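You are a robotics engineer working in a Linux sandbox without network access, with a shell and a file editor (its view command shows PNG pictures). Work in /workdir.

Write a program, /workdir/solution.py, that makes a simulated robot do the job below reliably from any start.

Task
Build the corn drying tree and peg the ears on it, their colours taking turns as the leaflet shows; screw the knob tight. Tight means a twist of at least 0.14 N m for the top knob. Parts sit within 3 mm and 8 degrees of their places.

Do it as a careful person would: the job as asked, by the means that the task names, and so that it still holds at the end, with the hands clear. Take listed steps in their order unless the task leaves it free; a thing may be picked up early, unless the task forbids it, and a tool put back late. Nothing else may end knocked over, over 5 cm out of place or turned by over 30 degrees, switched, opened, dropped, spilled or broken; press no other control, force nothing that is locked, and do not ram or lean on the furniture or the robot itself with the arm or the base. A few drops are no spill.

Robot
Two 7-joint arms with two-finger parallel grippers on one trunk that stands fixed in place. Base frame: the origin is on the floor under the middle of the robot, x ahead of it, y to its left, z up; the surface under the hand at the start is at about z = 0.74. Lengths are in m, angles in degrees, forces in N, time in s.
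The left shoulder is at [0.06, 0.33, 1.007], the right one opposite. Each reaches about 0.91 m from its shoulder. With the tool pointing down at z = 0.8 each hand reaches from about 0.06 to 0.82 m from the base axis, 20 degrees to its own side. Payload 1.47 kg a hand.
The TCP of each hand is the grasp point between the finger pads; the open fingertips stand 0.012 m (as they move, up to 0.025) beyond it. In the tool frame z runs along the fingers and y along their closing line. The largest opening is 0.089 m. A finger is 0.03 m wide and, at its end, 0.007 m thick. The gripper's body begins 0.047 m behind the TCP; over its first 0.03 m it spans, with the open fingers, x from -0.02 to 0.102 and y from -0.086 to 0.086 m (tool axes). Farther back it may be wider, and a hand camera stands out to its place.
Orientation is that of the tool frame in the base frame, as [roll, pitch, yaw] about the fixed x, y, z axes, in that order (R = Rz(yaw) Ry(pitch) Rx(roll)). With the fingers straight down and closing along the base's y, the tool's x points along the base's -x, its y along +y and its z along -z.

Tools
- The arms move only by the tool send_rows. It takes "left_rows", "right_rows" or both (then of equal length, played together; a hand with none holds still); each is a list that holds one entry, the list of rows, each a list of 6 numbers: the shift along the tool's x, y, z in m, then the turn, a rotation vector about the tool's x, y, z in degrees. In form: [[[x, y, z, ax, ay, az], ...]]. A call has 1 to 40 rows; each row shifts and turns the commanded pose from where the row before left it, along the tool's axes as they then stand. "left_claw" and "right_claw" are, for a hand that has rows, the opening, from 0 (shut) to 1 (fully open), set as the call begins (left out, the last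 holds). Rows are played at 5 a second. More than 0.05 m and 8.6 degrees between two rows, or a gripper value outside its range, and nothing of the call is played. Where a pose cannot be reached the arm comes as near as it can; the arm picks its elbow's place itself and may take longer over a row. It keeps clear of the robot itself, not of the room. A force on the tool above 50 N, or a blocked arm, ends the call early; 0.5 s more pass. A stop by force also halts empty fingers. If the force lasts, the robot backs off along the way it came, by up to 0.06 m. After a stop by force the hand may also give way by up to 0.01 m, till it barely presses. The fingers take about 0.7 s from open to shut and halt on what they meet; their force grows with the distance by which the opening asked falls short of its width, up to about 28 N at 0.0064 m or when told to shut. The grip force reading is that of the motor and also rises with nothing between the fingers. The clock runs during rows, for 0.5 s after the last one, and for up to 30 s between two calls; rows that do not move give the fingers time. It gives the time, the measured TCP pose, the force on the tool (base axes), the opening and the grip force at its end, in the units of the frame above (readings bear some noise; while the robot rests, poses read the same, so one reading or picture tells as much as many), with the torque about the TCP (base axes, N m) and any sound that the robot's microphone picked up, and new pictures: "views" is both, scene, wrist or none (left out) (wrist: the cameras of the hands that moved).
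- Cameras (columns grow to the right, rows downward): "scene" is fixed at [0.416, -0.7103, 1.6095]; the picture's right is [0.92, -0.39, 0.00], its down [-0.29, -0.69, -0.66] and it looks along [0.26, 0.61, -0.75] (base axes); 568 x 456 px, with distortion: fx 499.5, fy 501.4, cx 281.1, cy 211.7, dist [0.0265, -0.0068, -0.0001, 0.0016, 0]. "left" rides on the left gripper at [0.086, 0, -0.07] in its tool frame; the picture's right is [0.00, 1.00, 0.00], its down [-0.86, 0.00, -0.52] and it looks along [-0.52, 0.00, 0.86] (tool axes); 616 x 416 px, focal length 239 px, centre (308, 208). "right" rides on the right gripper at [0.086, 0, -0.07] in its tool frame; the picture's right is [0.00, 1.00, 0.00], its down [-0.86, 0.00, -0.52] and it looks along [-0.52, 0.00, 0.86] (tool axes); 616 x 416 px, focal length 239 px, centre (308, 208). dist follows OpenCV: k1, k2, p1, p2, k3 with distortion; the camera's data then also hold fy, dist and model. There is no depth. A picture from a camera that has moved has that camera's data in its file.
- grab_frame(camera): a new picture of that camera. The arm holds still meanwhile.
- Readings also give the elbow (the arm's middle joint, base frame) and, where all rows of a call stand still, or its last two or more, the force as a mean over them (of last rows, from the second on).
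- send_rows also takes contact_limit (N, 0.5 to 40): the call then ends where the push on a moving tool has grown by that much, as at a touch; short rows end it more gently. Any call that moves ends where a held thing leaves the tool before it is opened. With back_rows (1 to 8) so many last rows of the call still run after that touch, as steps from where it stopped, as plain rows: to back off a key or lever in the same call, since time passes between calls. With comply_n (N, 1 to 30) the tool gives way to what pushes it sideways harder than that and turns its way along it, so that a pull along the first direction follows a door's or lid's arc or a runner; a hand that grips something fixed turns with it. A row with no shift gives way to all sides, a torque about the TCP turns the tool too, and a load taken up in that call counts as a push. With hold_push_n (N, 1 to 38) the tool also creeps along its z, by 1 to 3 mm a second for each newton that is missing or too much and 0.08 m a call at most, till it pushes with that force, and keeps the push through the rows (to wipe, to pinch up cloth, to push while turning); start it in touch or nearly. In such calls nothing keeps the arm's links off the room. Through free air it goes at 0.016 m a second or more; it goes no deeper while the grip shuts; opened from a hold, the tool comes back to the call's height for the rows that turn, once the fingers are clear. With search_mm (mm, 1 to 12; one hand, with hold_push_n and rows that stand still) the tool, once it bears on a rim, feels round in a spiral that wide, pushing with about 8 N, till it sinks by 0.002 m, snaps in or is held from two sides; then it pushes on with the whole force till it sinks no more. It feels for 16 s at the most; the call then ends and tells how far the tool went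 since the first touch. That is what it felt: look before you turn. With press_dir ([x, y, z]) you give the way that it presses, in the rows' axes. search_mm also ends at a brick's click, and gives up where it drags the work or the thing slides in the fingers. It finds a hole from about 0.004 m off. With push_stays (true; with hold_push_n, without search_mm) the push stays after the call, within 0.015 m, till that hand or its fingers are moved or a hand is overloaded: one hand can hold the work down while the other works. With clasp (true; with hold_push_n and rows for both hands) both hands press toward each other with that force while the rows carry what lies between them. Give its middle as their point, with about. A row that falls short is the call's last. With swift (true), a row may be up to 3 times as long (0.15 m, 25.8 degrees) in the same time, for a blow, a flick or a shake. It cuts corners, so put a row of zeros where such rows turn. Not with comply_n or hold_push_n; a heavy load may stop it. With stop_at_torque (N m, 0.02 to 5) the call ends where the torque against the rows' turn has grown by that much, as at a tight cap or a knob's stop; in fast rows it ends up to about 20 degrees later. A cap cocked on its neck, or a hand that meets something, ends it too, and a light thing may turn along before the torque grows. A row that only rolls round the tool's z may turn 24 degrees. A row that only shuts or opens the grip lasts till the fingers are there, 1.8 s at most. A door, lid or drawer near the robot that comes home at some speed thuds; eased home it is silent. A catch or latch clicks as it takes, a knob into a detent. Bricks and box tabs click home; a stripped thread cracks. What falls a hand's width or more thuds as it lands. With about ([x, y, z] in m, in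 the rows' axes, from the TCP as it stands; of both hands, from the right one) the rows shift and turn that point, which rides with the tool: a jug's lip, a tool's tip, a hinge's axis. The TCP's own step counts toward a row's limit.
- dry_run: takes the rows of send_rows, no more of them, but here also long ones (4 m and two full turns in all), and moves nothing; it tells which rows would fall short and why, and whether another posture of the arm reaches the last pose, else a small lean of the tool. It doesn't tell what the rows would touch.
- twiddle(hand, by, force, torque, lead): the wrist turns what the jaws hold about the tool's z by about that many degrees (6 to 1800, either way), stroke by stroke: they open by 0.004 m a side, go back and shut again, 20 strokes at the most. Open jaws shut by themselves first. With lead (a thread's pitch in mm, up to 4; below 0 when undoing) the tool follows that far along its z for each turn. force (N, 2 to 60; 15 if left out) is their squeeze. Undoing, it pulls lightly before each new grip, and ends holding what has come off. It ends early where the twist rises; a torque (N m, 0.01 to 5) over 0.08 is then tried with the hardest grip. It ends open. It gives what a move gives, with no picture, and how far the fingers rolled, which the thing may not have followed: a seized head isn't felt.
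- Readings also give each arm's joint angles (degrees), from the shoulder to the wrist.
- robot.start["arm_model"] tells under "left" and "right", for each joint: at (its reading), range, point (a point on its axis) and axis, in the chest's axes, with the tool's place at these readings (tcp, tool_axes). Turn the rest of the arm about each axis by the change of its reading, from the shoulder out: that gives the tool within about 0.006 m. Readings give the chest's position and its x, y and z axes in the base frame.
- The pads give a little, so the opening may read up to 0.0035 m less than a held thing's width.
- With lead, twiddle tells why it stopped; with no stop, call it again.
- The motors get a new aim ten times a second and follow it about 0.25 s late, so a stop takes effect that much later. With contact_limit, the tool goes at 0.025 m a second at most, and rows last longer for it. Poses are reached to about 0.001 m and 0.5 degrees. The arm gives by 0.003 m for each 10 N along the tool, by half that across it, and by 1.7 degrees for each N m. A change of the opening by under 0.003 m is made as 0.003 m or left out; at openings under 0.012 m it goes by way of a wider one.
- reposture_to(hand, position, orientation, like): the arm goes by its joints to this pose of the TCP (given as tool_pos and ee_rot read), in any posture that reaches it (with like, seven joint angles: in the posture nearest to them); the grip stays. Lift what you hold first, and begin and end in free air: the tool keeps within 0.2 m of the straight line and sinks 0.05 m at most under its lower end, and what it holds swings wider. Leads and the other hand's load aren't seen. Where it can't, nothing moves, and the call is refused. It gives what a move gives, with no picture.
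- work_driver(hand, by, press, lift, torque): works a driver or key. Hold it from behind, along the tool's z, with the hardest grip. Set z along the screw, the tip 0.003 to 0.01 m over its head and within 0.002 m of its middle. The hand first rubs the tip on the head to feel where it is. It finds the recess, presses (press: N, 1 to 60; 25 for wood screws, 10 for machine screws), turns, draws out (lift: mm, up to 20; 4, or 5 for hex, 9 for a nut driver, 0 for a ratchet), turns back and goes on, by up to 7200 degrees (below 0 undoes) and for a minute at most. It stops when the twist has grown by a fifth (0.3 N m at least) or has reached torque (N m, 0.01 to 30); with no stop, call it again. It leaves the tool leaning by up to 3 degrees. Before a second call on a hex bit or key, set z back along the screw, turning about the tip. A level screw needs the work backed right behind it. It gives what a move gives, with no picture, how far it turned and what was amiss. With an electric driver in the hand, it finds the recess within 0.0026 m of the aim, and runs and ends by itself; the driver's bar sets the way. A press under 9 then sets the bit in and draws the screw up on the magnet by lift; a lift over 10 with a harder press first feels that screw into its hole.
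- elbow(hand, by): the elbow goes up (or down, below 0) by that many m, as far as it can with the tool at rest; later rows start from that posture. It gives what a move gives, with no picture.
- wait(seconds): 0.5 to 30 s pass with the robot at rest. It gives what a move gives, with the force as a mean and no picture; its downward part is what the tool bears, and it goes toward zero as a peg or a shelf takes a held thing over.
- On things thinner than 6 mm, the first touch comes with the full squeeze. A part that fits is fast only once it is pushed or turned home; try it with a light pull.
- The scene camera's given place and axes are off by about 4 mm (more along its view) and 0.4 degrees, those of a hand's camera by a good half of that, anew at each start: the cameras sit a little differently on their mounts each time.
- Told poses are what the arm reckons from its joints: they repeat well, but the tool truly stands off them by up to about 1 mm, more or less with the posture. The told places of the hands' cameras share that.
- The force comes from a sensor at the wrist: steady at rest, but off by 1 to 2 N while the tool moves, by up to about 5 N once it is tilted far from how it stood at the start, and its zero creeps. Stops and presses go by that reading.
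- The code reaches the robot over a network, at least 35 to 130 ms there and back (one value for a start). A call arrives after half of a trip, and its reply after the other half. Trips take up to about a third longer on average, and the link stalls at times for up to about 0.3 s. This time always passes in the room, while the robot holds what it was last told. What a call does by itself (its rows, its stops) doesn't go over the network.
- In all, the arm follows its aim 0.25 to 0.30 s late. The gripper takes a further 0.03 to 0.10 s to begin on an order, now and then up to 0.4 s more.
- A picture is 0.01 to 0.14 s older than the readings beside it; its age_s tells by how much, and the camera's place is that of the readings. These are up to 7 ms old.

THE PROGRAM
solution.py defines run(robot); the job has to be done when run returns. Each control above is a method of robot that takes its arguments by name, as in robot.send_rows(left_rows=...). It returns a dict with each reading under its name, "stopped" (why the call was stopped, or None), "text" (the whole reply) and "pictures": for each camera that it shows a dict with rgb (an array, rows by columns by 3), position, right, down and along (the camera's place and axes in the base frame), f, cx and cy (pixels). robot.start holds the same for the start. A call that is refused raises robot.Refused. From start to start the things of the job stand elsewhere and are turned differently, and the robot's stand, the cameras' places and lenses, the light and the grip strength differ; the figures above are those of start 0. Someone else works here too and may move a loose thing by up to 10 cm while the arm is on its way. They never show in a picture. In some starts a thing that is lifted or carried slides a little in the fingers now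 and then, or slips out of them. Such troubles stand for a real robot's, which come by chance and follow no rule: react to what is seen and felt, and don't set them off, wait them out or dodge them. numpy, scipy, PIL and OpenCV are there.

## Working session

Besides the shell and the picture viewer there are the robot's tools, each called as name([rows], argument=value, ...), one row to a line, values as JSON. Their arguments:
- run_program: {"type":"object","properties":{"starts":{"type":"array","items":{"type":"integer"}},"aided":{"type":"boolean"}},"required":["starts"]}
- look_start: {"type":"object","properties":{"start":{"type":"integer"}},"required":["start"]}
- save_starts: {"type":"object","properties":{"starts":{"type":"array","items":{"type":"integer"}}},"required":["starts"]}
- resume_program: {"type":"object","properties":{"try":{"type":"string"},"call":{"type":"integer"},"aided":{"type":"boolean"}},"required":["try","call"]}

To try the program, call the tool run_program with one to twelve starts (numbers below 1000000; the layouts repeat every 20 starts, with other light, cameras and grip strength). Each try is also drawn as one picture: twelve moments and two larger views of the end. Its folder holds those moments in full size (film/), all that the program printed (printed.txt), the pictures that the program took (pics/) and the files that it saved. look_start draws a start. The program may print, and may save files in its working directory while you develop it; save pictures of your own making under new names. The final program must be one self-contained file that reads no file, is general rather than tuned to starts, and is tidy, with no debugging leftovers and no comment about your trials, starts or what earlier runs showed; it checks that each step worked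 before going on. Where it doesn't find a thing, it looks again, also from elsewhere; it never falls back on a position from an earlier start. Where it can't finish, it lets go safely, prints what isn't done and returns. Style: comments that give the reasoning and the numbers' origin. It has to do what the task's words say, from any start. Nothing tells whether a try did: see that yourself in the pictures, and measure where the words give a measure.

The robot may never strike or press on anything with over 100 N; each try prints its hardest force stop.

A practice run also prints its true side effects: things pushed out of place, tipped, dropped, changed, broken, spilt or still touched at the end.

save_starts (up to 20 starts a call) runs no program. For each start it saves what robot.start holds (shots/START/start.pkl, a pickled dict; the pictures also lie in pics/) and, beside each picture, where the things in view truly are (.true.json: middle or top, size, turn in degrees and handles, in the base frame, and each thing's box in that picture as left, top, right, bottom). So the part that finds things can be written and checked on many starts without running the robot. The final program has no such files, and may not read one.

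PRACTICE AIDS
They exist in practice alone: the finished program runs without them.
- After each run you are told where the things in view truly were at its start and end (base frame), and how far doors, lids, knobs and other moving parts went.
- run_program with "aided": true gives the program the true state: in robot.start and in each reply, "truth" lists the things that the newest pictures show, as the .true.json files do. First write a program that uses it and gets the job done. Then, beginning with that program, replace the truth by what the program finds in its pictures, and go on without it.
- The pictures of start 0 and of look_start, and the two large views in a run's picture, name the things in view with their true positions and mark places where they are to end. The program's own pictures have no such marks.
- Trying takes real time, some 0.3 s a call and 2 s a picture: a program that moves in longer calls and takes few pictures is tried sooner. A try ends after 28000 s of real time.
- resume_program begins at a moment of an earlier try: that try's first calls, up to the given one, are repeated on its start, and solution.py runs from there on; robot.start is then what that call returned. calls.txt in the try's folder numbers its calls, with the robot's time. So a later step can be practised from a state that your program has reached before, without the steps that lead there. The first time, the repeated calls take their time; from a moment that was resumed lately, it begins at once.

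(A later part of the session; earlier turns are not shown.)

```bash
cd /workdir && cat src/30_find.py
```

```text
# ---------------------------------------------------------------------------
# Finding things
# ---------------------------------------------------------------------------
def calibrate(view):
    """Finds how the camera sits on its mount, from the fingers' outlines."""
    everywhere = np.ones_like(view.clear)
    fingers = finger_edges(view)
    shifts = np.array(list(itertools.product(np.arange(-7, 8) * MM, repeat=3)))
    rough = shifts[np.argmax(edge_match(view, fingers, shifts, everywhere)[0])]
    fine, _, _ = refine(lambda shift, _: [(view, fingers + [rough + shift, 0 * UP], everywhere)],
                        view.tool_place, [3 * MM] * 3 + [0] * 3, (4, 3, 2, 2))
    view.mount[:] = -(rough + fine) @ view.tool_axes


def hides(other, thing, eye):
    if other.kind in ("foot", "peg"):
        return False
    if thing.kind in WHEELS or thing.kind == "foot":    # flat and wide: all above hides it
        return other.middle[2] > thing.middle[2]
    return np.linalg.norm(other.middle - eye) < np.linalg.norm(thing.middle - eye) - 5 * MM


def sight_of(thing, view, others):
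    """The part of the picture in which neither the hand nor others hide the thing."""
    return view.clear_of(other for other in others if hides(other, thing, view.eye))


def settle(thing, views, others=(), riders=(), shift=(3, 3, 2), lean=0.0, reaches=(5, 3, 2, 2)):
    """The thing's exact pose from a rough one, scored by the share of its edges that
    are found. `shift` (mm) and `lean` say how far off it may be. `others` may hide
    it; `riders` move with it and lend it their edges."""
    def fit(parts, views, spread, reaches):
        sights = [(part, view, sight_of(part, view, others)) for view in views for part in parts]
        return refine(lambda *motion: [(view, edges_of(part.moved(*motion, thing.middle), view), mask)
                                       for part, view, mask in sights], thing.middle, spread, reaches)

    spin = 4.0 if thing.kind in WHEELS or thing.lean > UPRIGHT else 0.0
    parts = [thing, *riders]
    *motion, tally = fit(parts, views, [*np.multiply(shift, MM), lean, lean, spin], reaches)
    parts = [part.moved(*motion, thing.middle) for part in parts]
    if len(views) > 1:          # from afar, pictures disagree by a few mm: each gets some play
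        tally = sum(fit(parts, [view], [MM, MM, 0, 0, 0, 0], (3, 2))[2] for view in views)
    return replace(parts[0], score=tally[0] / max(tally[1], 30))


def edge_match(view, edges, shifts, mask):
    """For each shift of the edges: how well the picture's edges run along them (1 at
    best, 0 by chance) times the share of them in sight, and that share."""
    x, y = to_pixels(view, edges)[1].T
    pixels = view.project(edges[:, 0] + shifts[:, None])
    visible = sample(mask, pixels)
    match = (sample(view.grain, pixels) * np.c_[x * x - y * y, 2 * x * y]).sum(axis=2)
    return (match * visible).mean(axis=1), visible.mean(axis=1)


def likeness(tones, thing):
    usual, spread = TONES["lying spacer" if thing.lying and "spacer" in thing.kind else thing.name]
    return np.exp(-0.5 * (((tones - np.float32(usual)) / np.float32(spread)) ** 2).sum(axis=-1))


def support(thing, views, masks, shifts=np.zeros((1, 3)), alike_enough=0.45):
    """How well the outline bears out the thing at each shift, 0 to 1; marked down where
    the colour is not alike enough."""
    sums = np.zeros((4, len(shifts)))
    for view, mask in zip(views, masks):
        if len(views) == 1 or view.overlooks(thing.middle):
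            sums[:2] += edge_match(view, edges_of(thing, view), shifts, mask)
            inside = thing.middle + 0.6 * (contour(thing, view.eye, 12) - thing.middle)
            pixels = view.project(inside + shifts[:, None])
            alike, visible = likeness(sample(view.tones, pixels), thing), sample(mask, pixels)
            sums[2:] += (alike * visible).mean(axis=1), visible.mean(axis=1)
    outline, colour = sums[::2] / np.maximum(sums[1::2], 0.7)   # a glimpse is no proof
    return outline * np.where(colour >= alike_enough, 1, colour / 0.45)


def borne_out(fit, views, others):
    """Whether a thing that was expected there is there. Close by, the hand shades it and
    brass mirrors what is around, so colour only serves to tell the ears apart."""
    masks = [sight_of(fit, view, others) for view in views]
    return (fit.score > FOUND
            and support(fit, views, masks, alike_enough=0.08 * (fit.kind == "ear"))[0] > SEEN)


def follow(thing, view):
    """Where a thing has got to between the pads, along which it may slide and swivel."""
    def exactly(rough):
        return settle(rough, [view], shift=(1.5, 1.5, 1.5), lean=2, reaches=(4, 3, 2, 2))

    stayed = exactly(thing)
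    if stayed.score > 0.8:
        return stayed
    steps = np.arange(-14, 25) * MM
    shifts = np.array([(x, 0, z) for x in steps[:29] for z in steps]) @ view.tool_axes.T
    turns = [angle * view.tool_axes[:, 1] for angle in np.arange(-30, 31, 2.5)]
    if thing.kind in WHEELS:    # the hub has twelve flats and may roll onto one
        turns = turns[9:-9] + [angle * thing.axis for angle in np.arange(-16, 17, 2)]
    poses = []
    for rotation in turns:
        turned = thing.moved(np.zeros(3), turn(rotation), thing.middle)
        match, seen = edge_match(view, edges_of(turned, view), shifts, view.clear)
        # Of equal matches, the one nearest to the last known pose is taken.
        scores = (match / np.maximum(seen, 0.6) - 5 * np.linalg.norm(shifts, axis=1)
                  - np.linalg.norm(rotation) / 400)
        poses.append(replace(turned.moved(shifts[np.argmax(scores)]), score=scores.max()))
    slid = exactly(best(poses))
    return slid if slid.score > stayed.score + 0.05 else stayed


def resting(name, fallen=False):
    """The ways a thing may rest, halfway between table and tray, its middle at x = y = 0.
    After a fall it may lie on its side, or have landed on a rim or the foot."""
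    colour, kind = name.split() if name.endswith(" ear") else ("", name)
    thing = Thing(kind, UP * (TABLE + (0 if kind == "foot" else TRAY / 2)), colour=colour)
    standing = thing.moved(RIM * UP) if fallen else thing
    if kind in WHEELS:          # in turns that move the pads by 5 mm
        count, reach = WHEELS[kind]
        return [replace(standing, yaw=yaw) for yaw in np.arange(0, 360 / count, 0.3 / reach)]
    if not fallen:
        return [standing]
    directions = range(0, 360 if kind in ("ear", "knob") else 180, 15)
    poses = [standing, *(thing.laid(direction) for direction in directions)]
    if kind == "knob":          # upside down, or on the edges of its neck and its head
        poses += [thing.reversed(), *(thing.laid(direction, 53) for direction in directions[::2])]
    return poses


def find(models, views, spots, others=()):
    """Sweeps the models over the spots of the table; returns the matches, best first."""
    model, spots = models[-1], spots * [1, 1, 0]
    centre = spots.mean(axis=0)
    masks = [sight_of(model.moved(centre), view, others) for view in views]
    # Only spots that show the thing's colour in most pictures are worth a closer look.
    votes, voters = np.zeros((2, len(spots)))
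    window = np.ones([1 + 2 * round(300 * model.radius)] * 2)
    for view, mask in zip(views, masks):
        alike = cv2.dilate(cv2.blur(likeness(view.tones, model), (3, 3)), window)
        pixels = view.project(spots + model.middle)
        voting = sample(cv2.dilate(mask, window), pixels) * view.overlooks(spots + model.middle)
        votes += voting * (sample(alike, pixels) > 0.4)
        voters += voting
    spots = spots[votes > 0.55 * voters]
    if model.kind in WHEELS:    # coloured like the table, so the hub's top narrows it down
        top = closed(ring(at_height(centre, model.base[2] + model.height), UP, model.radius, 16))
        match, seen = sum(np.array(edge_match(view, top, spots - centre, mask))
                          * view.overlooks(spots + model.middle)
                          for view, mask in zip(views, masks))
        spots = spots[np.argsort(-match / (seen + 0.5))[:200]]
    matches = []
    tiles = np.round(spots / (40 * MM))     # the outline hardly changes within a tile
    for tile in np.unique(tiles, axis=0):
        within = spots[(tiles == tile).all(axis=1)]
        for model in models:
            placed, shifts = model.moved(within.mean(axis=0)), within - within.mean(axis=0)
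            scores = support(placed, views, masks, shifts)
            matches += [replace(placed.moved(shifts[index]), score=scores[index])
                        for index in np.argsort(-scores)[:8] if scores[index] > SEEN]
    return distinct(matches)


def ranked(things):
    return sorted(things, key=lambda thing: -thing.score)


def best(things):
    return ranked(things)[0]


def without(things, thing):
    return [other for other in things if other is not thing]


def distinct(things):
    """Of things that would take up the same room, keeps the best supported."""
    kept = []
    for thing in ranked(things):
        if all(apart(thing.middle, other.middle) > 0.85 * (thing.radius + other.radius)
               for other in kept):
            kept.append(thing)
    return kept


def wood_votes(views, masks, spots):
    """For each spot of the table: in how many pictures it shows wood, and shows at all."""
    votes = np.zeros((2, len(spots)))
    for view, mask in zip(views, masks):
        pixels = view.project(spots)
        voting = sample(mask, pixels) * (len(views) == 1 or view.overlooks(spots))
        votes += voting * (np.abs(sample(view.tones, pixels)[:, 1:]) < 0.2).all(axis=1), voting
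    return votes


def way_off_rim(thing, place, view):
    """The level direction in which the thing's floor, wood or tray, goes on at that place."""
    directions = level(np.arange(0, 360, 10))
    around = at_height(place, TABLE + RIM / 2) + 30 * MM * directions
    wood, seen = wood_votes([view], [view.clear_of([thing])], around)
    in_tray = not thing.lying and thing.extent[0] > TABLE + TRAY / 2
    return -unit((wood if in_tray else seen - wood) @ directions)


def nudged(thing, views, masks, radius):
    """The thing, shifted to where its outline fits best."""
    shifts = grid(np.zeros(3), radius, radius / 6)
    scores = support(thing, views, masks, shifts, alike_enough=0)
    return replace(thing.moved(shifts[np.argmax(scores)]), score=scores.max())


def wood_around(thing, views, others, margin):
    """The share of bare wood in what shows round the thing."""
    radius = WHEELS[thing.kind][1] + PAD_RADIUS if thing.kind in WHEELS else thing.radius
    around = ring(at_height(thing.middle, TABLE + TRAY / 2), UP, radius + margin, 40)
    masks = [view.clear_of([thing]) * sight_of(thing, view, others) for view in views]
    wood, seen = wood_votes(views, masks, around).sum(axis=1)
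    return wood / max(seen, 1)


def place_exactly(thing, views, others):
    """Settles a loose thing. What shows around it tells whether it stands in a tray."""
    if thing.lean % 180 > 1 or thing.extent[0] > TABLE + TRAY + MM:
        # Only pictures from several sides tell how high it has come to rest.
        return settle(thing, views, others, shift=(3, 3, 4 if len(views) > 1 else 0.5), lean=5)
    floor = TABLE if wood_around(thing, views, others, 3 * MM) > 0.45 else TABLE + TRAY
    return settle(thing.moved((floor - thing.extent[0]) * UP), views, others, shift=(3, 3, 0))


def examine(thing, views, others):
    """A loose thing's exact pose from a rough one. If it lies or may have fallen, the
    other ways that it could rest in are tried too."""
    def merit(fit):
        return fit.score + support(fit, views, masks, alike_enough=0)[0]

    views = [view for view in views if view.overlooks(thing.middle)] or views
    masks = [sight_of(thing, view, others) for view in views]
    fit = place_exactly(nudged(thing, views, masks, 6 * MM), views, others)
    if not (thing.upset or thing.lying):
        return fit
    upright, fallen = resting(thing.name), resting(thing.name, fallen=True)
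    fallen += [upright[0].laid(direction, lean)
               for lean in PROPPED.get(thing.kind, []) for direction in range(0, 360, 30)]
    if thing.kind == "washer" and not 0.08 < wood_around(fit, views, others, 5 * MM) < 0.92:
        # Its side is as dark as its shadow, so it may look propped up where no rim is.
        fallen = [model for model in fallen if model.lean > 80]
    guesses = [nudged(model.moved(at_height(thing.middle, 0)), views, masks, 9 * MM)
               for model in upright + fallen]
    rival = max((place_exactly(guess, views, others) for guess in ranked(guesses)[:8]), key=merit)
    return replace(rival, upset=thing.upset) if merit(rival) > merit(fit) + 0.08 else fit
```

```bash
cd /workdir && cat src/40_arm.py src/50_plan.py
```

```text
# ---------------------------------------------------------------------------
# Arms
# ---------------------------------------------------------------------------
# Link lengths from robot.start["arm_model"]: shoulder to elbow, elbow to wrist,
# and the wrist's distance from the tool's axis and behind the TCP.
UPPER_ARM, FOREARM, WRIST_ASIDE, WRIST_BEHIND = 0.2977, 0.3512, 0.076, 0.247
STILL = [0.0] * 6
# A tilt adds reach. The wide ones serve for fallen things, which a quarter turn stands up.
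TILTS, WIDE_TILTS = (0, 12, 24, 34), (-32, -20, -10, 0, 12, 24, 34, 46, 58)
# Where each hand waits. Drawn farther back, the left arm swings its elbow out to the wall.
REST = {"left": np.array([0.46, 0.35, 1.03]), "right": np.array([0.34, -0.36, 1.03])}
ELBOW_UP = [0, -20, 0, 120, 0, 80, 0]       # joint angles, roughly, with the hand at rest


class Arm:
    """One arm with its hand and camera. Poses are (place, heading, tilt)."""

    def __init__(self, robot, side):
        self.robot, self.side = robot, side
        self.sign, self.other = (1, "right") if side == "left" else (-1, "left")
        self.shoulder = (np.array(robot.start["chest position"])
                         + robot.start["arm_model"][side]["point"][0])
        self.mount = np.zeros(3)
        self.bias = np.zeros(3)     # from the told TCP to the one that the pictures go by
        self.view, self.load, self.stuck = None, None, False
        self._read(robot.start)
        calibrate(self.view)
        self.aim, self.aim_axes = self.place, self.axes

    def _read(self, reply):
        told = np.array(reply[f"{self.side}_tool_pos"])
        self.reply = reply
        self.axes = Rotation.from_euler("xyz", reply[f"{self.side}_ee_rot"], degrees=True).as_matrix()
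        self.force = np.array(reply[f"{self.side}_force"])
        self.torque = np.array(reply[f"{self.side}_torque"])
        self.opening = reply[f"{self.side}_gripper_width"]
        self.joints = np.array(reply[f"{self.side}_joint angles"])
        if self.side in reply["pictures"]:
            self.view = View(reply["pictures"][self.side], self.opening, self.mount)
            self.bias = self.view.tool_place - told
        self.place = told + self.bias
        self.tilt = float(np.degrees(np.arctan2(self.axes[2, 0], -self.axes[2, 2])))
        # The last joint tells which full turn the heading is in, so that later
        # turns go the way round on which that joint has room.
        rough = self.outward(self.place) + self.sign * self.joints[6]
        self.heading = rough + wrap(bearing(self.axes[:, 1]) + 90 - rough)

    def outward(self, place):
        return bearing(place - self.shoulder)

    def posture(self, place, heading, tilt):
        """With the elbow up: the wrist's distance from the shoulder, its bend, and
        the last joint's turn from its middle."""
        axes = tool_axes(heading, tilt)
        fingers = axes[:, 2]
        forearm = level(self.outward(place))
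        for _ in range(4):
            aside = unit(forearm - (forearm @ fingers) * fingers)
            wrist = place - WRIST_BEHIND * fingers - WRIST_ASIDE * aside - self.shoulder
            span = np.linalg.norm(wrist)
            cosine = (span ** 2 + FOREARM ** 2 - UPPER_ARM ** 2) / (2 * span * FOREARM)
            # The forearm's roll axis lies 0.222 rad under the line from elbow to wrist.
            pitch = np.arcsin(wrist[2] / span) - np.arccos(min(cosine, 1.0)) - 0.222
            forearm = np.cos(pitch) * level(bearing(wrist)) + np.sin(pitch) * UP
        return (span, np.degrees(np.arccos(np.clip(forearm @ fingers, -1, 1))),
                bearing(aside @ axes))

    def reaches(self, place, heading, tilt):
        """The arm stretches to 0.649 m, the last joint turns 175 degrees either way, a
        wrist that passes through straight may come out flipped, and each hand takes up
        0.1 m around its axis. Tilted farther, the hand would hang under its fingertips."""
        if not -40 < tilt < 66:
            return False
        span, bend, roll = self.posture(place, heading, tilt)
        wrist = place - WRIST_BEHIND * tool_axes(heading, tilt)[:, 2]
        room = min(apart(point, REST[self.other]) for point in (place, wrist))
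        return 0.17 < span < 0.636 and bend > 20 and abs(roll) < 150 and room > 0.21

    def eased(self, place, heading, tilt):
        """The pose with the least tilt that this place allows. The hand swings about in
        such poses only: tilted far, its wrist could pass through straight."""
        if -5 < tilt < 28:
            return place, heading, tilt
        within = [less for less in TILTS if self.posture(place, heading, less)[0] < 0.62]
        return place, heading, min(within, default=tilt)

    def play(self, rows, opening=None, look=False, **options):
        """Plays rows; returns whether they ran to their end."""
        stopped = None
        for first in range(0, len(rows), 40):
            batch = [[float(value) for value in row] for row in rows[first:first + 40]]
            call = {f"{self.side}_rows": [batch], **options}
            if opening is not None:
                call[f"{self.side}_claw"] = float(np.clip(opening / FULL_OPENING, 0, 1))
            if look and first + 40 >= len(rows):
                call["views"] = "wrist"
            self._read(self.robot.send_rows(**call))
            for row in batch:
                self.aim = self.aim + self.aim_axes @ row[:3]
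                self.aim_axes = self.aim_axes @ turn(row[3:])
            stopped = self.reply["stopped"]
            if stopped:
                break
        # Rows count from the commanded pose, which the tool misses by some 0.4 mm
        # at random. So the reckoned aim is only eased toward the reading, unless
        # the robot has set it anew at a stop.
        miss = Rotation.from_matrix(self.axes @ self.aim_axes.T).as_rotvec(degrees=True)
        short = np.linalg.norm(self.place - self.aim) > 4 * MM or np.linalg.norm(miss) > 2.5
        share = 1.0 if stopped or short else 0.3
        self.aim = self.aim + share * (self.place - self.aim)
        self.aim_axes = turn(share * miss) @ self.aim_axes
        return not (stopped or short)

    def rows_through(self, poses, step):
        """Straight legs through the poses, with a pause at each corner so that the
        lagging arm doesn't cut it."""
        rows, place, axes = [], self.aim, self.aim_axes
        start = np.r_[place, self.heading, self.tilt]
        for pose in poses:
            end = np.r_[pose]
            count = 1 + int(max(np.linalg.norm((end - start)[:3]) / step,
                                np.linalg.norm((end - start)[3:]) / 7.8))
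            if rows and count > 1:
                rows.append(STILL)
            for values in np.linspace(start, end, count + 1)[1:]:
                next_axes = tool_axes(*values[3:])
                rows.append([*(values[:3] - place) @ axes,
                             *Rotation.from_matrix(axes.T @ next_axes).as_rotvec(degrees=True)])
                place, axes = values[:3], next_axes
            start = end
        return rows

    def move(self, *poses, step=0.04, **options):
        """Goes through free air. A miss is made good once: a load may have left the
        commanded pose elsewhere than reckoned."""
        for way in (poses, poses[-1:]):
            if self.play(self.rows_through(way, step) + [STILL], **options):
                return
            if self.reply["stopped"]:
                raise Trouble(f"the {self.side} hand was stopped: {self.reply['stopped']}")
        self.stuck = True
        raise Trouble(f"the {self.side} hand fell short of its aim")

    def feel(self, *poses, limit=4, step=5 * MM):
        """Goes slowly and stops at a push of `limit` N; returns whether it got there."""
        return self.play(self.rows_through(poses, step), contact_limit=limit)

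    def reach_down(self, high, low, shift):
        """From the high pose to the low one, both put right by the shift; returns by how
        much it stopped short."""
        self.feel((high[0] + shift - 5 * MM * UP, *high[1:]), (low[0] + shift, *low[1:]))
        return self.place[2] - (low[0] + shift)[2]

    def shifted(self, shift):
        return self.aim + shift, self.heading, self.tilt

    def set_opening(self, opening, look=False):
        self.play([STILL], opening, look)

    def command(self, control, **arguments):
        """One of the robot's own routines, after which rows count from where it ended."""
        self._read(getattr(self.robot, control)(hand=self.side, **arguments))
        self.aim, self.aim_axes = self.place, self.axes

    def keep_elbow_up(self):
        """Left to itself the elbow wanders sideways, toward the wall or over the table."""
        pitch, roll = np.radians(self.joints[1:3])
        if abs(np.sin(pitch) * np.sin(roll)) > 0.35:    # its hinge is 20 degrees off level
            self.command("elbow", by=0.25)

    def untwist(self):
        """The shoulder or the wrist may have flipped over, which brings joints near their
        stops. Undoing that swings the hand, so it is done high up."""
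        if self.stuck or self.joints[5] < 0 or abs(self.joints[2]) > 100 or abs(self.joints[4]) > 140:
            high = REST[self.side] + 0.07 * UP
            self.feel(self.shifted((high - self.aim) * UP), limit=10)
            self.command("reposture_to", position=high.tolist(), orientation=[180, 0, 0], like=ELBOW_UP)
            self.stuck = False

    def grip(self, thing):
        self.set_opening(0)
        # The pads give by up to 3.5 mm, and an ear is slimmer toward its tip.
        if not -5 * MM < self.opening - 2 * thing.radius < 3 * MM:
            self.set_opening(opening_for(thing))
            raise Trouble(f"the fingers did not close on the {thing.name}")
        closing = self.axes[:, 1]   # the pads have centred it on this line, and squared it up
        squaring = turn(np.degrees(thing.axis @ closing) * np.cross(closing, thing.axis))
        centring = closing * ((self.place - thing.middle) @ closing)
        self.load = Load(thing.moved(centring, squaring, thing.middle), self.place, self.axes)

    def release(self):
        """Opens the fingers; returns the thing as it then stands."""
        thing, self.load = self.load.at(self.place, self.axes), None
        self.set_opening(opening_for(thing))
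        return thing

    def drag(self, shift):
        """Draws the load along its floor and lets go of it."""
        self.feel(self.shifted(MM * UP), self.shifted(shift + MM * UP), limit=8)
        return self.release()

    def check_grip(self):
        if self.opening < self.load.thing.radius:
            raise Trouble(f"the {self.load.thing.name} slipped out of the fingers")

    def find_load(self):
        """Finds in the last picture how the thing sits in the fingers now."""
        self.check_grip()
        held = follow(self.load.at(self.view.tool_place, self.view.tool_axes), self.view)
        if held.score > FOUND:
            self.load = Load(held, self.view.tool_place, self.view.tool_axes)
        return held

    def lower(self, target, pose):
        """Feels the load down its pin to the pose; returns whether it can be let go."""
        place, heading, tilt = pose
        axis, home = UP, place
        if target.pin:
            axis, home = target.seat.axis, self.load.pose_for(target.seat, heading)[0]
        over_pin = self.feel((home + (target.pin + 7 * MM) * axis, heading, tilt))
        # Aim past the seat, to feel it: a loose wheel first tips by up to 10 mm.
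        past = 0 if place[2] > home[2] + MM else 12 * MM
        gap, threaded, searched = np.inf, False, False
        for _ in range(6 if over_pin else 0):
            # Once on the rod, a bore binds with some 3 N for each 0.5 mm that the hand is off.
            self.feel(self.shifted(-((self.aim - place) @ axis + past) * axis),
                      limit=7 if threaded and target.on_rod else 3, step=2.5 * MM)
            self.check_grip()
            before, gap = gap, (self.place - place) @ axis
            threaded = (self.place - home) @ axis < target.pin - 10 * MM
            if gap < (5.5 * MM if searched or not target.pin else 2.5 * MM):
                return True
            if before - gap < 2 * MM:
                if threaded or not target.pin:
                    break
                # Caught on the pin's tip, where more push would only swivel it in the fingers.
                self.play([STILL] * 4, hold_push_n=3, search_mm=3.5,
                          press_dir=(-axis @ self.aim_axes).tolist())
                self.aim, searched = self.place, True
                if np.linalg.norm(np.cross(self.place - place, axis)) > 6 * MM:
                    break       # it has strayed, or sunk beside the pin
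        self.check_grip()
        return threaded         # then it finds its own way down


# ---------------------------------------------------------------------------
# Choosing grips and ways
# ---------------------------------------------------------------------------
OVER_ALL = TABLE + 80 * MM      # clears whatever stands loose on the table or a tray
# Fingertips over an upright thing's underside: over the ear tray's 10 mm pegs, a
# wheel's spokes, and the tray's rim where the thing is tall enough.
TIP_HEIGHTS = {"ear": 13 * MM, "short spacer": 4 * MM, "long spacer": 17 * MM, "washer": 1.5 * MM,
               "knob": 7.5 * MM, "large wheel": 10 * MM, "small wheel": 10 * MM}


@dataclass
class Load:
    """A thing in the fingers, as it stood with the tool at `place` and `axes`."""
    thing: Thing
    place: np.ndarray
    axes: np.ndarray

    def at(self, place, axes):
        return self.thing.moved(place - self.place, axes @ self.axes.T, self.place)

    def pose_for(self, seat, heading):
        """The tool pose that brings the thing into the seat."""
        x, _, z = self.thing.axis @ self.axes
        tilt = wrap(bearing([-z, x]) - bearing([seat.axis[2], seat.axis @ level(heading)]))
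        offset = (self.thing.base - self.place) @ self.axes
        return seat.base - tool_axes(heading, tilt) @ offset, heading, tilt


@dataclass
class Target:
    """Where a thing is to go: its `seat`, and the length of rod or peg above that."""
    seat: Thing
    pin: float = 0.0

    @property
    def on_rod(self):
        return self.pin > 0 and self.seat.kind != "ear"

    def poses(self, load, heading):
        """The pose from which the camera sees the pin's tip, and the pose to let go in.
        That is higher than the seat where the hand would meet the rod or the table."""
        place, heading, tilt = load.pose_for(self.seat, heading)
        if self.on_rod:
            tip = ring(at_height(self.seat.base, ROD_TOP), UP, 4 * MM, 8)
            early = lift_needed((place, heading, tilt), opening_for(self.seat), tip, 2 * MM)
            over = self.pin + 28 * MM
        else:
            early = max(least_height(tilt, self.seat.extent[0] + MM) - place[2], 0)
            over = early + 75 * MM
        return (place + over * UP, heading, tilt), (place + early * UP, heading, tilt)


def opening_for(thing):
    """No wider than need be: the small parts' tray is only 54 mm wide inside."""
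    return 2 * thing.radius + 10 * MM


def beside(points, place):
    """Leaves out the points of a rod or peg at that place, and of what is on it: the
    hand is meant to come close to those."""
    return points[np.hypot(*(points - place).T[:2]) > 20 * MM]


def lift_needed(pose, opening, points, margin, load=None):
    """How far the hand and its load would have to rise to be over all the points
    that lie under them, or within `margin` of that. 0 if they are clear."""
    place, axes = pose[0], tool_axes(*pose[1:])
    lift = 0.0
    if load:
        held = load.at(place, axes)
        own = held.surface
        under = (np.hypot(*(points - held.middle).T[:2])
                 < np.hypot(*(own - held.middle).T[:2]).max() + margin)
        lift = (np.max(points[under, 2] + margin, initial=OVER_ALL)
                - min(held.base[2], own[:, 2].min()))
    points = (points - place) @ axes
    points = points[(np.abs(points[:, 1]) < 0.11) & (np.abs(points[:, 0]) < 0.25)]
    # Where the plumb line through each point enters and leaves each box of the hand.
    faces = ((hand_boxes(opening) + [[-margin], [margin]])[:, :, :, None] - points.T)
    faces /= axes[2][:, None] + 1e-9
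    enters, leaves = faces.min(axis=1).max(axis=1), faces.max(axis=1).min(axis=1)
    return max(lift, np.max(-enters[enters < leaves], initial=0.0))


def easiest(arm, choices, opening, points):
    """Of (extra cost, high pose, low pose), the choice with the most room for the hand
    and the easiest posture, as (cost, high pose, low pose); None if there is none."""
    possible = []
    for extra, high, low in choices:
        if arm.reaches(*low) and arm.reaches(*high):
            span, bend, roll = arm.posture(*high)
            strain = (roll / 110) ** 2 + max(span - 0.6, 0) / 0.04 + max(35 - bend, 0) / 20
            possible.append((extra + strain + abs(low[2]) / 100, high, low))
    chosen = None
    for cost, high, low in sorted(possible, key=lambda choice: choice[0]):
        for margin in (12 * MM, 8 * MM, 5 * MM, 3 * MM, 1.5 * MM):
            total = cost + 6 * MM / margin
            if chosen and total >= chosen[0]:
                break
            if lift_needed(low, opening, points, margin) <= 0:
                chosen = total, high, low
    return chosen


def headings_at(arm, place, step, first=0.0):
    """Headings `first` + n * `step`, within the full turn that the wrist has there."""
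    outward = arm.outward(place)
    return outward + wrap(first + np.arange(0, 360, step) - outward)


def grasps(arm, thing, tilt):
    """Ways to take the thing with that tilt, as (high pose, low pose)."""
    (bottom, top), middle, tips = thing.extent, thing.middle, TIP_HEIGHTS[thing.kind]
    if thing.lying:
        step, first, tips = 180, bearing(thing.axis), 4 * MM
    elif thing.off_rim is not None:     # along the rim, with the fingers' edges flush
        step, first = 180, thing.off_rim
        middle = middle + (18 * MM - thing.radius) * level(thing.off_rim)
    else:                       # a hub has twelve flats, the first 15 degrees off a spoke
        step, first = {"small wheel": 30, "large wheel": 15}.get(thing.kind, 10), thing.yaw + 15
    for heading in headings_at(arm, middle, step, first):
        if thing.lying:         # so far along it that it can be stood down in this grip
            place = thing.base + thing.axis * min(thing.height / 2 + 7 * MM, 30 * MM)
        else:                   # at the middle of the pads, 8 mm beyond the TCP
            place = middle - 8 * MM * tool_axes(heading, tilt)[:, 2]
        yield [(at_height(place, least_height(tilt, floor)), heading, tilt)
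               for floor in (max(OVER_ALL, top + 12 * MM), bottom + tips)]


def placing(arm, load, target, points):
    """The easiest way to bring the load to the target."""
    seat, step, first = target.seat, 10, 0.0
    if seat.kind == "small wheel" and target.on_rod:
        # The leaflet lines a spoke up with a yellow ear's; that recurs every 30 degrees.
        step, first = 30, bearing(load.axes[:, 1]) + 90 + seat.yaw - load.thing.yaw
    if seat.lying:
        step, first = 180, bearing(seat.axis)
    if target.pin:
        points = beside(points, seat.base)
    choices = [(0.0, *target.poses(load, heading))
               for heading in headings_at(arm, seat.base, step, first)]
    return easiest(arm, choices, opening_for(seat), points)


def way_over(poses, opening, points, load):
    """The lowest way along the poses that keeps 12 mm from all the points."""
    way, bends = [np.r_[poses[0]]], set()
    for end in (np.r_[pose] for pose in poses[1:]):
        count = int(max(apart(way[-1], end) / (10 * MM), np.linalg.norm((end - way[-1])[3:]) / 5))
        if (end != way[-1]).any():
            way += list(np.linspace(way[-1], end, count + 2)[1:])
            bends.add(len(way) - 1)
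    way, corners = np.array(way), []
    for index, values in enumerate(way):
        values[2] = max(values[2], OVER_ALL + finger_drop(values[4]))
        values[2] += lift_needed((values[:3], *values[3:]), opening, points, 12 * MM, load)
        # Like a string drawn over the heights: corners that lie under it drop out.
        while len(corners) > 1 and way[corners[-1], 2] < 0.5 * MM + np.interp(
                corners[-1], [corners[-2], index], way[[corners[-2], index], 2]):
            corners.pop()
        corners.append(index)
    way[:, 2] = np.interp(range(len(way)), corners, way[corners, 2])
    return [(values[:3], *values[3:]) for values in way[sorted(bends.union(corners))]] + poses[-1:]
```

```bash
cd /workdir && cat src/60_scene.py
```

```text
# ---------------------------------------------------------------------------
# What is known of the tree and the table
# ---------------------------------------------------------------------------
# The leaflet's steps as (part, None) or (wheel, peg). The large wheel is loose while
# it is filled and tips under a one-sided load, so its ears go on in opposite pairs.
STEPS = [("short spacer", None), ("large wheel", None),
         *(("large wheel", peg) for peg in (0, 4, 2, 6, 1, 5, 3, 7)),
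         ("long spacer", None), ("small wheel", None), ("washer", None), ("knob", None),
         *(("small wheel", peg) for peg in (0, 2, 4, 1, 3, 5))]
MIDDLE, SEARCH_RADIUS = np.array([0.6, 0.0, TABLE]), 0.7    # all that the arms can reach
SEARCH_STEP = 2.5 * MM          # under 2 pixels, seen from a viewpoint


def name_of(step):
    kind, peg = step
    return kind if peg is None else f"{EAR_COLOURS[kind][peg % 2]} ear"


class Tree:
    """The foot, and what has been put on it."""

    def __init__(self, foot):
        self.foot, self.wheels, self.done = foot, {}, []
        self.knob_gap = THREAD_LENGTH

    def target(self, step):
        kind, peg = step
        if peg is not None:
            wheel = self.target((kind, None)).seat
            colour = EAR_COLOURS[kind][peg % 2]
            return Target(Thing("ear", wheel.pads()[peg], wheel.axis, colour=colour), PEG_LENGTH)
        height = TABLE + SEATS[kind] + self.knob_gap * (kind == "knob")
        seat = Thing(kind, at_height(self.foot.base, height),
                     yaw=self.wheels.get("large wheel", self.foot).yaw)
        return Target(self.wheels.get(kind, seat), ROD_TOP - height)

    def stacked(self):
        return [self.target(step).seat for step in self.done]

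    def things(self):
        return [self.foot, replace(self.foot, kind="rod"), *self.stacked()]

    def riders(self, wheel):
        """The ears and bare pegs of a wheel in that pose."""
        return [Thing("ear", pad, wheel.axis, colour=EAR_COLOURS[wheel.kind][peg % 2])
                if (wheel.kind, peg) in self.done else Thing("peg", pad, wheel.axis)
                for peg, pad in enumerate(wheel.pads())]

    def shift_to(self, place):
        shift = at_height(place - self.foot.base, 0)
        self.foot = self.foot.moved(shift)
        self.wheels = {kind: wheel.moved(shift) for kind, wheel in self.wheels.items()}

    def track(self, views, others):
        """Refits the tree by its top wheel or its foot; False if it isn't there."""
        if not self.wheels:
            fit = settle(self.foot, views, [*others, *self.stacked()], shift=(3, 3, 0))
        else:
            wheel = list(self.wheels.values())[-1]
            wheel = replace(wheel, base=at_height(wheel.base, TABLE + SEATS[wheel.kind]))
            fit = settle(wheel, views, [*others, *self.things()], self.riders(wheel),
                         shift=(1.5, 1.5, 0.3), lean=2, reaches=(7, 5, 3, 2, 2))
        if fit.score < FOUND:
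            return False
        self.shift_to(fit.middle)
        if self.wheels:
            self.wheels[fit.kind] = fit
        return True

    def likely_places(self, views):
        """Where the tree may have got to, by the outlines that a turn leaves alone."""
        parts = [thing for thing in self.things() if thing.kind != "ear"]
        shifts = grid(np.zeros(3), 0.16, SEARCH_STEP)
        match = sum(edge_match(view, closed(contour(part, view.eye, 40)), shifts, view.clear)[0]
                    for view in views for part in parts)
        places = []
        for place in self.foot.base + shifts[np.argsort(-match)[:100]]:
            if all(apart(place, better) > 25 * MM for better in places):
                places.append(place)
        return places[:4]

    def find_turns(self, views, others):
        """Turns each wheel the way that the pictures bear out best, by its spokes and ears."""
        def rating(wheel, spin):
            wheel = replace(wheel, yaw=wheel.yaw + spin)
            things = [wheel, *(rider for rider in self.riders(wheel) if rider.kind == "ear")]
            return sum(support(thing, views, masks)[0] for thing in things) - abs(spin) / 2000

        masks = [sight_of(self.foot, view, others) for view in views]
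        for kind, wheel in self.wheels.items():
            spin = max(range(-180, 180, 3), key=partial(rating, wheel))
            self.wheels[kind] = replace(wheel, yaw=wheel.yaw + spin)

    def locate(self, views, others):
        """Like `track`, but also finds a tree that someone has moved or turned."""
        views = [view for view in views if view.overlooks(self.foot.base)] or views
        if self.track(views, others):
            return True
        last_seen = self.foot, self.wheels
        for place in self.likely_places(views):
            self.shift_to(place)
            self.find_turns(views, others)
            if self.track(views, others):
                return True
            self.foot, self.wheels = last_seen
        return False

    def confirm(self, step, views):
        """Counts the step as done if the pictures show its thing in its seat."""
        seat, others = self.target(step).seat, self.stacked()
        views = [view for view in views if view.overlooks(seat.base)] or views
        if seat.kind in WHEELS:
            masks = [sight_of(seat, view, others) for view in views]
            seat = max((replace(seat, yaw=model.yaw) for model in resting(seat.kind)),
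                       key=lambda wheel: support(wheel, views, masks)[0])
        fit = settle(seat, views, others, shift=(1.5, 1.5, 1), lean=2)
        if (fit.score > SEATED and borne_out(fit, views, others)
                and np.linalg.norm(fit.middle - seat.middle) < 4 * MM):
            self.done.append(step)
            if seat.kind in WHEELS:
                self.wheels[seat.kind] = fit
        return step in self.done

    def find_knob(self, view):
        """Finds how far down its thread the knob is."""
        home = Thing("knob", at_height(self.foot.base, TABLE + SEATS["knob"]))
        knob = best(settle(home.moved(gap * UP), [view], shift=(0.7, 0.7, 2), reaches=(4, 3, 2, 2))
                    for gap in np.linspace(0, THREAD_LENGTH, 4))
        if not borne_out(knob, [view], []):
            raise Trouble("the knob is not seen on the rod")
        self.knob_gap = knob.base[2] - home.base[2]
        return knob


class Table:
    """The table's top, what stands around it, and the things still loose on it."""

    def __init__(self):
        self.loose = []
        self.spots = grid(MIDDLE, SEARCH_RADIUS, SEARCH_STEP)   # where things are looked for
        self.scenery = np.zeros((0, 3))
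        self.covered = None         # the spots that are not bare wood, but for the foot's
        self.homes = []             # flat places on the trays

    def find_edges(self, views):
        """The top ends where the wood does: at its front edge, and at the wall on the left."""
        spots = grid(MIDDLE, SEARCH_RADIUS, SEARCH_STEP)
        wood, seen = wood_votes(views, [view.clear for view in views], spots)
        top = spots[wood > 0.3 * seen]
        if len(top) < 1000:
            return
        front = np.percentile(top[:, 0], 3) - 25 * MM   # specks of the floor look like wood too
        wall = np.percentile(top[:, 1], 99.7)
        self.spots = spots[(spots[:, 0] > front) & (spots[:, 1] < wall)]
        if seen[spots[:, 1] > wall + 30 * MM].any():
            self.scenery = np.array([(x, wall, TABLE + 0.3) for x in np.arange(0.2, 1, 0.02)])

    def take_stock(self, views, tree, handled):
        """Lists the loose things; returns whether all are there. `handled` names the
        thing that the last mishap was with."""
        def first(things, counts):
            return [thing for name, count in counts.items()
                    for thing in [thing for thing in things if thing.name == name][:count]]

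        wanted = Counter(name_of(step) for step in STEPS if step not in tree.done)
        matches = []
        for fallen in (False, True):    # what isn't clearly seen standing may have fallen
            clear = [match for match in matches if match.score > 0.5]
            doubtful = wanted - Counter(match.name for match in clear)
            for name in doubtful:
                matches += find(resting(name, fallen), views, self.spots, tree.things() + clear)
            matches = distinct(matches)
        others = tree.things() + first(matches, wanted)
        merits = {}
        for match in first(matches, wanted + doubtful + doubtful):      # with some to spare
            match.upset = match.name == handled
            fit = examine(match, views, without(others, match))
            if fit.score > FOUND:
                merits[fit] = fit.score + match.score
        self.loose = first(sorted(merits, key=merits.get, reverse=True), wanted)
        return len(self.loose) == wanted.total()

    def chart(self, views, foot):
        """Notes what stays where it is: the trays and the leaflet."""
        spots = grid(MIDDLE, SEARCH_RADIUS, 5 * MM)
        wood, seen = wood_votes(views, [view.clear for view in views], spots)
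        beside_foot = np.hypot(*(spots - foot.base).T[:2]) > foot.radius + 9 * MM
        covered = spots[(wood <= 0.3 * seen) & beside_foot]
        self.covered = KDTree(covered[:, :2])
        self.homes = [thing for thing in self.loose if thing.kind != "ear"]
        wheels = [thing.base for thing in self.homes if thing.kind in WHEELS]
        for x, y, _ in sorted(wheels, key=lambda base: base[0])[-1:]:
            # The leaflet leans back on its stand, from 0.12 m behind the farther wheel on.
            leaflet = np.array([(x + 0.11 + rise / 2, y + aside, TABLE + rise)
                                for rise in np.arange(0.02, 0.25, 0.03)
                                for aside in np.arange(-0.24, 0.34, 0.03)])
            # Whatever lies to the right of the wheels' tray is no part of the kit.
            clutter = covered[(covered[:, 1] < y - 0.18) & (covered[:, 0] > x - 0.2)][::11]
            self.scenery = np.vstack([self.scenery, leaflet, clutter + 50 * MM * UP])
            self.spots = self.spots[(self.spots[:, 0] < x + 0.15) | (self.spots[:, 1] > y + 0.34)]

    def free_spots(self, thing, points):
        """Flat places to put the thing on, with room for the fingers around them."""
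        if thing.kind in WHEELS:
            spots = [home.base for home in self.homes if home.kind == thing.kind]
        else:       # bare wood, and where parts have stood on the trays
            spots = [spot for spot in grid(MIDDLE, SEARCH_RADIUS, 30 * MM)
                     if self.covered.query(spot[:2])[0] > 40 * MM]
            for home in self.homes:
                spots += list(grid(home.base, 65 * MM * (home.kind in WHEELS), 30 * MM))
        room = KDTree(points[:, :2])
        return [spot for spot in spots if room.query(spot[:2])[0] > 42 * MM]
```

```bash
cd /workdir && cat src/70_job.py; ls runs | tail -12
```

```text
# ---------------------------------------------------------------------------
# The job
# ---------------------------------------------------------------------------
# Poses of the left hand, mirrored for the right: together the viewpoints show each
# spot of the table from several sides.
VIEWPOINTS = [(0.54, 0.07, 10), (0.66, 0.3, 20), (0.4, 0.28, 5)]    # x, y, tilt
VIEW_HEIGHT = 1.03
TWIST = 0.23                    # N m: the 0.14 asked for, and more for the wrist sensor's error
TRIES = 6


class Job:
    """The two arms at work."""

    def __init__(self, robot):
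        self.mishaps = (Trouble, robot.Refused)
        self.arms = [Arm(robot, "left"), Arm(robot, "right")]
        self.table, self.tree, self.tight = Table(), None, False
        self.failed_grips = []

    # ----- moving and looking

    def obstacles(self, but=None):
        things = self.table.loose + (self.tree.things() if self.tree else [])
        return np.vstack([self.table.scenery, *(thing.surface for thing in without(things, but))])

    def go(self, arm, pose, opening=None, look=False):
        """Takes the hand over everything to the pose."""
        arm.untwist()
        start = arm.shifted(0)
        way = way_over([start, arm.eased(*start), arm.eased(*pose), pose],
                       max(opening or 0, arm.opening), self.obstacles(), arm.load)
        arm.move(*way, opening=opening, look=look)
        arm.keep_elbow_up()

    def rest(self, arm):
        if apart(arm.place, REST[arm.side]) > 0.02:
            self.go(arm, (REST[arm.side], 0, 0))

    def travel(self, arm, pose, opening=None, look=False):
        """Like `go`, with the other hand out of the way first."""
        self.rest(self.arms[arm is self.arms[0]])
        self.go(arm, pose, opening, look)

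    def look_around(self, heading):
        for arm in sorted(self.arms, key=lambda arm: abs(arm.place[1])):
            for x, y, tilt in VIEWPOINTS:
                place = np.array([x, arm.sign * y, VIEW_HEIGHT])
                self.travel(arm, (place, arm.sign * heading, tilt), FULL_OPENING, look=True)
                yield arm.view

    def survey(self, step, mishaps):
        """Finds the tree, whether the step's thing has got onto it, and all that is still
        loose. Looks from further sides while something is missing, or if mishaps pile up."""
        views, handled = [], name_of(step) if mishaps else None
        for rounds, heading in enumerate((0, -50, 35), 1):
            views += self.look_around(heading)
            if not self.tree:
                self.table.find_edges(views)
                for foot in find(resting("foot"), views, self.table.spots)[:1]:
                    self.tree = Tree(foot)
            found = self.tree and self.tree.locate(views, [])
            if found and step not in self.tree.done:
                self.tree.confirm(step, views)
            if found and self.table.take_stock(views, self.tree, handled) and rounds >= mishaps - 1:
                break
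        if not found:
            raise Trouble("the tree is not to be seen")
        if not self.table.covered:
            self.table.chart(views, self.tree.foot)

    # ----- taking and putting

    def grips(self, thing, tilts):
        """The easiest grip on the thing for each arm and tilt, as (cost, arm, thing,
        high pose, low pose)."""
        def shunned(low):       # after a grip has failed, another one is preferred
            return sum(4 for place, heading, _ in self.failed_grips
                       if apart(place, low[0]) < 15 * MM and abs(wrap(heading - low[1], 180)) < 35)

        points, grips = self.obstacles(but=thing), []
        if thing.lying:         # it can be drawn away from a low edge, see `pick`
            points = points[points[:, 2] > TABLE + RIM]
        for arm, tilt in itertools.product(self.arms, tilts):
            choices = [(shunned(low), high, low) for high, low in grasps(arm, thing, tilt)]
            grasp = easiest(arm, choices, opening_for(thing), points)
            if grasp:           # near things first, and each hand on its own side
                cost = grasp[0] + apart(arm.place, thing.base) - 4 * arm.sign * thing.base[1]
                grips.append((cost, arm, thing, *grasp[1:]))
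        return grips

    def plan(self, grips, target):
        """Of the grips, the one that brings its thing to the target most easily, or None."""
        plans = []
        for cost, arm, thing, high, low in grips:
            load = Load(thing, low[0], tool_axes(*low[1:]))
            put = placing(arm, load, target, self.obstacles(but=thing))
            if put:
                plans.append((cost + put[0], arm, thing, high, low))
        return min(plans, key=lambda plan: plan[0])[1:] if plans else None

    def pick(self, arm, thing, high, low):
        """Looks at the thing from close by and grips it. Returns False where it lies
        otherwise than the plan had it, which then has to be made anew."""
        self.failed_grips.append(low)
        self.travel(arm, high, opening_for(thing), look=True)
        others = without(self.table.loose + self.tree.things(), thing)
        seen = examine(thing, [arm.view], others)
        if not borne_out(seen, [arm.view], others):
            raise Trouble(f"the {thing.name} is no longer where it was")
        if seen.axis @ thing.axis > np.cos(np.radians(12)):
            short = arm.reach_down(high, low, seen.middle - thing.middle)
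            if short < min(RIM + 3 * MM, 0.6 * np.ptp(seen.extent)):
                arm.grip(seen)
                if short > min(4 * MM, thing.height / 4):   # on a rim: too shallow to lift by
                    seen = arm.drag(18 * MM * way_off_rim(seen, arm.place, arm.view))
            elif short < RIM + 3 * MM and thing.off_rim is None:
                seen.off_rim = bearing(way_off_rim(seen, seen.middle, arm.view))
            else:
                raise Trouble(f"the fingers met something beside the {thing.name}")
        self.failed_grips.pop()
        self.table.loose.remove(thing)
        if not arm.load:
            self.table.loose.append(seen)
        return bool(arm.load)

    def line_up(self, arm, target_now):
        """Holds the load over its target till both are seen where they are taken to be;
        returns the pose to let go in."""
        for _ in range(4):
            choice = placing(arm, arm.load, target_now(), self.obstacles())
            if not choice:
                break
            _, high, planned = choice
            self.travel(arm, high, look=True)
            held = arm.find_load()
            if target_now().pin and not self.tree.locate([arm.view], [held, *self.table.loose]):
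                raise Trouble("the tree is not where it was")
            _, low = target_now().poses(arm.load, high[1])
            if apart(low[0], planned[0]) < 6 * MM and abs(low[2] - planned[2]) < 6:
                return low
        raise Trouble(f"the {arm.load.thing.name} cannot be put in place with this grip")

    def put(self, arm, target_now):
        """Brings the load to the target, lets go and withdraws; returns it as it then stands."""
        for _ in range(3):
            pose = self.line_up(arm, target_now)
            if arm.lower(target_now(), pose):
                thing = arm.release()
                self.withdraw(arm, thing)
                return thing
            arm.move(target_now().poses(arm.load, arm.heading)[0], step=10 * MM)
        raise Trouble(f"the {arm.load.thing.name} does not go down to its seat")

    def withdraw(self, arm, thing):
        """Lifts the open fingers straight off the thing, and off the rod, and looks."""
        top = thing.extent[1]
        if apart(thing.base, self.tree.foot.base) < 20 * MM:
            top = max(top, ROD_TOP)
        rise = top + 20 * MM + finger_drop(arm.tilt) - arm.aim[2]
        arm.move(arm.shifted(max(rise, 0) * UP), step=20 * MM, look=True)

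    def routes(self, thing):
        """Halts on the table, those on the way to the tree first: a place to stand the
        thing on, or else one to lay it on before it is stood up there."""
        spots = self.table.free_spots(thing, self.obstacles(but=thing))
        spots.sort(key=lambda spot: apart(spot, thing.middle) + apart(spot, self.tree.foot.base))
        stands = [Target(replace(thing, base=spot, axis=UP)) for spot in spots]
        return [[stand] for stand in stands] + [
            [Target(stand.seat.laid(direction)), stand]
            for stand in stands for direction in range(0, 360, 30) if thing.kind not in WHEELS]

    def set_down(self, arm, halt):
        thing = self.put(arm, lambda: halt)
        self.table.loose.append(replace(halt.seat, yaw=thing.yaw))

    def bring_closer(self, things, target):
        """Takes one of the things to the first halt of a route that leads to the target;
        returns whether there is one."""
        for thing in things:
            grips = self.grips(thing, WIDE_TILTS)
            for route in self.routes(thing) if grips else []:
                plan = self.plan(grips, route[0])
                *beds, stand = route
                if (plan and self.plan(self.grips(stand.seat, TILTS), target)
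                        and all(self.plan(self.grips(bed.seat, WIDE_TILTS), stand) for bed in beds)):
                    if self.pick(*plan):
                        self.set_down(plan[0], route[0])
                    return True
        return False

    def let_go(self):
        """Leaves both hands empty, with what they held put down on the table."""
        for arm in self.arms:
            if arm.load and arm.opening < arm.load.thing.radius:
                arm.load = None
            if arm.load:
                halts = (halt for halt, *_ in self.routes(arm.load.at(arm.place, arm.axes))
                         if placing(arm, arm.load, halt, self.obstacles()))
                for halt in itertools.islice(halts, 1):
                    self.set_down(arm, halt)

    # ----- the steps

    def better_place(self, hemmed_in):
        """Where the foot can be slid to so that the arms reach all of the tree and the
        large wheel is clear of the loose things; None if it stands about as well as it can."""
        foot, (left, right) = self.tree.foot, self.arms
        later = [thing for thing in self.table.loose
                 if (thing.kind, None) not in STEPS[:2] and thing not in hemmed_in]

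        def drawback(spot):
            def gap(things):
                return min((apart(spot, thing.middle) for thing in things), default=1.0)

            # The left arm is at full stretch over the far pegs, the right one over the
            # knob. A hand needs 40 mm beside the wheel, and more for what has fallen there.
            return sum(max(excess, 0) for excess in (
                apart(spot, left.shoulder) - 0.7, apart(spot, right.shoulder) - 0.66,
                spot[1] - 0.1, 0.15 - gap(later), 0.8 * (0.2 - gap(hemmed_in))))

        def room(spot):         # along the way there; a speck or two on the chart don't count
            way = np.linspace(foot.base, spot, 6)[1:]
            return min([self.table.covered.query(way[:, :2], k=[3])[0].min(),
                        *(apart(point, thing.middle) for point in way for thing in hemmed_in)])

        worth_it = drawback(foot.base) - 12 * MM
        spots = [spot for spot in grid(foot.base, 0.15, 5 * MM)
                 if drawback(spot) < worth_it and room(spot) > foot.radius + 2 * MM]
        return min(spots, key=lambda spot: 5 * drawback(spot) + apart(spot, foot.base), default=None)

    def slide_foot(self, hemmed_in=()):
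        """Slides the foot to a better place, if any; returns whether it did. It is too heavy
        to carry. Eased upward and pushed by a finger's face as far down its rod as the hand
        gets, it doesn't tip. Any higher it does, so the small wheel must not be on yet."""
        foot, opening, spot = self.tree.foot, 40 * MM, self.better_place(hemmed_in)
        if spot is None or "small wheel" in self.tree.wheels:
            return False
        shift, points = spot - foot.base, beside(self.obstacles(), foot.base)
        for arm in reversed(self.arms):
            choices = []
            for heading, tilt in itertools.product(headings_at(arm, spot, 10), TILTS[:3]):
                high, low = ((at_height(foot.base, least_height(tilt, floor)), heading, tilt)
                             for floor in (ROD_TOP + 17 * MM, ROD_TOP - 65 * MM))
                if arm.reaches(high[0] + shift, heading, tilt):
                    choices.append((8 * abs(level(heading) @ unit(shift)), high, low))
            choice = easiest(arm, choices, opening, np.vstack([points, self.table.scenery - shift]))
            if choice:
                break
        else:
            return False
        self.travel(arm, choice[1], opening, look=True)
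        if (not self.tree.locate([arm.view], self.table.loose)
                or apart(self.tree.foot.base, foot.base) > 5 * MM):
            raise Trouble("the foot is no longer where it was")
        arm.reach_down(*choice[1:], self.tree.foot.base - foot.base)
        arm.set_opening(0)
        if arm.opening > 4 * MM:    # sliding takes about 9 N
            arm.feel(*map(arm.shifted, (2 * MM * UP, shift + 2 * MM * UP, shift)), limit=30)
        arm.set_opening(opening)
        self.tree.shift_to(arm.place)
        self.withdraw(arm, self.tree.foot)
        if not self.tree.locate([arm.view], self.table.loose):
            raise Trouble("the foot did not come along")
        return True

    def take(self, step):
        """Gets that step's thing into a hand that can put it on the tree; returns the arm."""
        for _ in range(8):          # at worst: free of the tree and a rim, a new look, two halts
            target = self.tree.target(step)
            things = [thing for thing in self.table.loose if thing.name == name_of(step)]
            if not things:
                raise Trouble(f"no {name_of(step)} is to be seen")
            plan = self.plan([grip for thing in things if thing.lean <= UPRIGHT
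                              for grip in self.grips(thing, TILTS)], target)
            if plan and self.pick(*plan):
                return plan[0]
            if not (plan or self.bring_closer(things, target) or self.slide_foot(things)):
                break
        raise Trouble(f"no {name_of(step)} can be brought to the tree")

    def add(self, step):
        """Puts that step's thing on the tree and sees that it sits there."""
        if not self.tree.wheels:
            self.slide_foot()
        arm = self.take(step)
        thing = self.put(arm, lambda: self.tree.target(step))
        if thing.kind == "ear":     # the wheel has tipped under it
            self.tree.track([arm.view], [thing, *self.table.loose])
        if not self.tree.confirm(step, [arm.view]):
            raise Trouble(f"the {thing.name} is not seen in its seat")

    def tighten(self):
        """Screws the knob down till the wrist feels the twist, and sees that it is down."""
        knob = self.tree.target(("knob", None)).seat
        points = beside(self.obstacles(), knob.base)
        for arm in sorted(self.arms, key=lambda arm: apart(arm.place, knob.base)):
            choices = [(0.0, *poses) for poses in grasps(arm, knob, 0)]
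            grasp = easiest(arm, choices, opening_for(knob), points)
            if grasp:
                break
        else:
            raise Trouble("the knob is out of reach")
        _, high, low = grasp
        self.travel(arm, high, opening_for(knob), look=True)
        if arm.reach_down(high, low, self.tree.find_knob(arm.view).base - knob.base) > 3 * MM:
            raise Trouble("the fingers met something beside the knob")
        for _ in range(5):          # ten turns, where six take it down its thread
            arm.command("twiddle", by=720, lead=THREAD_PITCH, torque=TWIST)
            if arm.reply["stopped"]:
                break
        twisted = "torque asked" in (arm.reply["stopped"] or "")
        self.withdraw(arm, knob)
        self.tree.find_knob(arm.view)
        if not twisted or self.tree.knob_gap > 2.5 * MM:
            raise Trouble("the knob is not screwed home")
        self.tight = True

    def insist(self, step):
        """Does the step; after a mishap takes stock and tries again."""
        for attempt in range(TRIES):
            try:
                if attempt or not self.tree:
                    self.let_go()
                    self.survey(step, attempt)
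                if step not in self.tree.done:
                    self.add(step)
                if step[0] == "knob" and not self.tight:
                    self.tighten()
                return True
            except self.mishaps as mishap:
                print(f"Mishap: {mishap}")
        return False

    def work(self):
        # The tree can be built on with an ear short, but not without a part. That ear gets
        # a second turn once the others are out of the way.
        for step in STEPS + STEPS:
            if not self.insist(step) and step[1] is None:
                break
        for clear_up in (self.let_go, *(partial(self.rest, arm) for arm in self.arms)):
            try:
                clear_up()
            except self.mishaps as mishap:
                print(f"Mishap: {mishap}")
        missing = Counter(name_of(step) for step in STEPS
                          if not self.tree or step not in self.tree.done)
        if missing:
            print("Not done: the tree lacks",
                  ", ".join(f"{count} x {name}" for name, count in missing.items()))
        if not self.tight:
            print("Not done: the knob is not tight.")
        if self.tight and not missing:
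            print("Done: the tree is built, the knob is tight and all ears are pegged.")


def run(robot):
    Job(robot).work()
016_start138
016_start139
016_start141
016_start143
017_start140
017_start142
017_start144
017_start147
017_start150
017_start157
017_start158
017_start159
```

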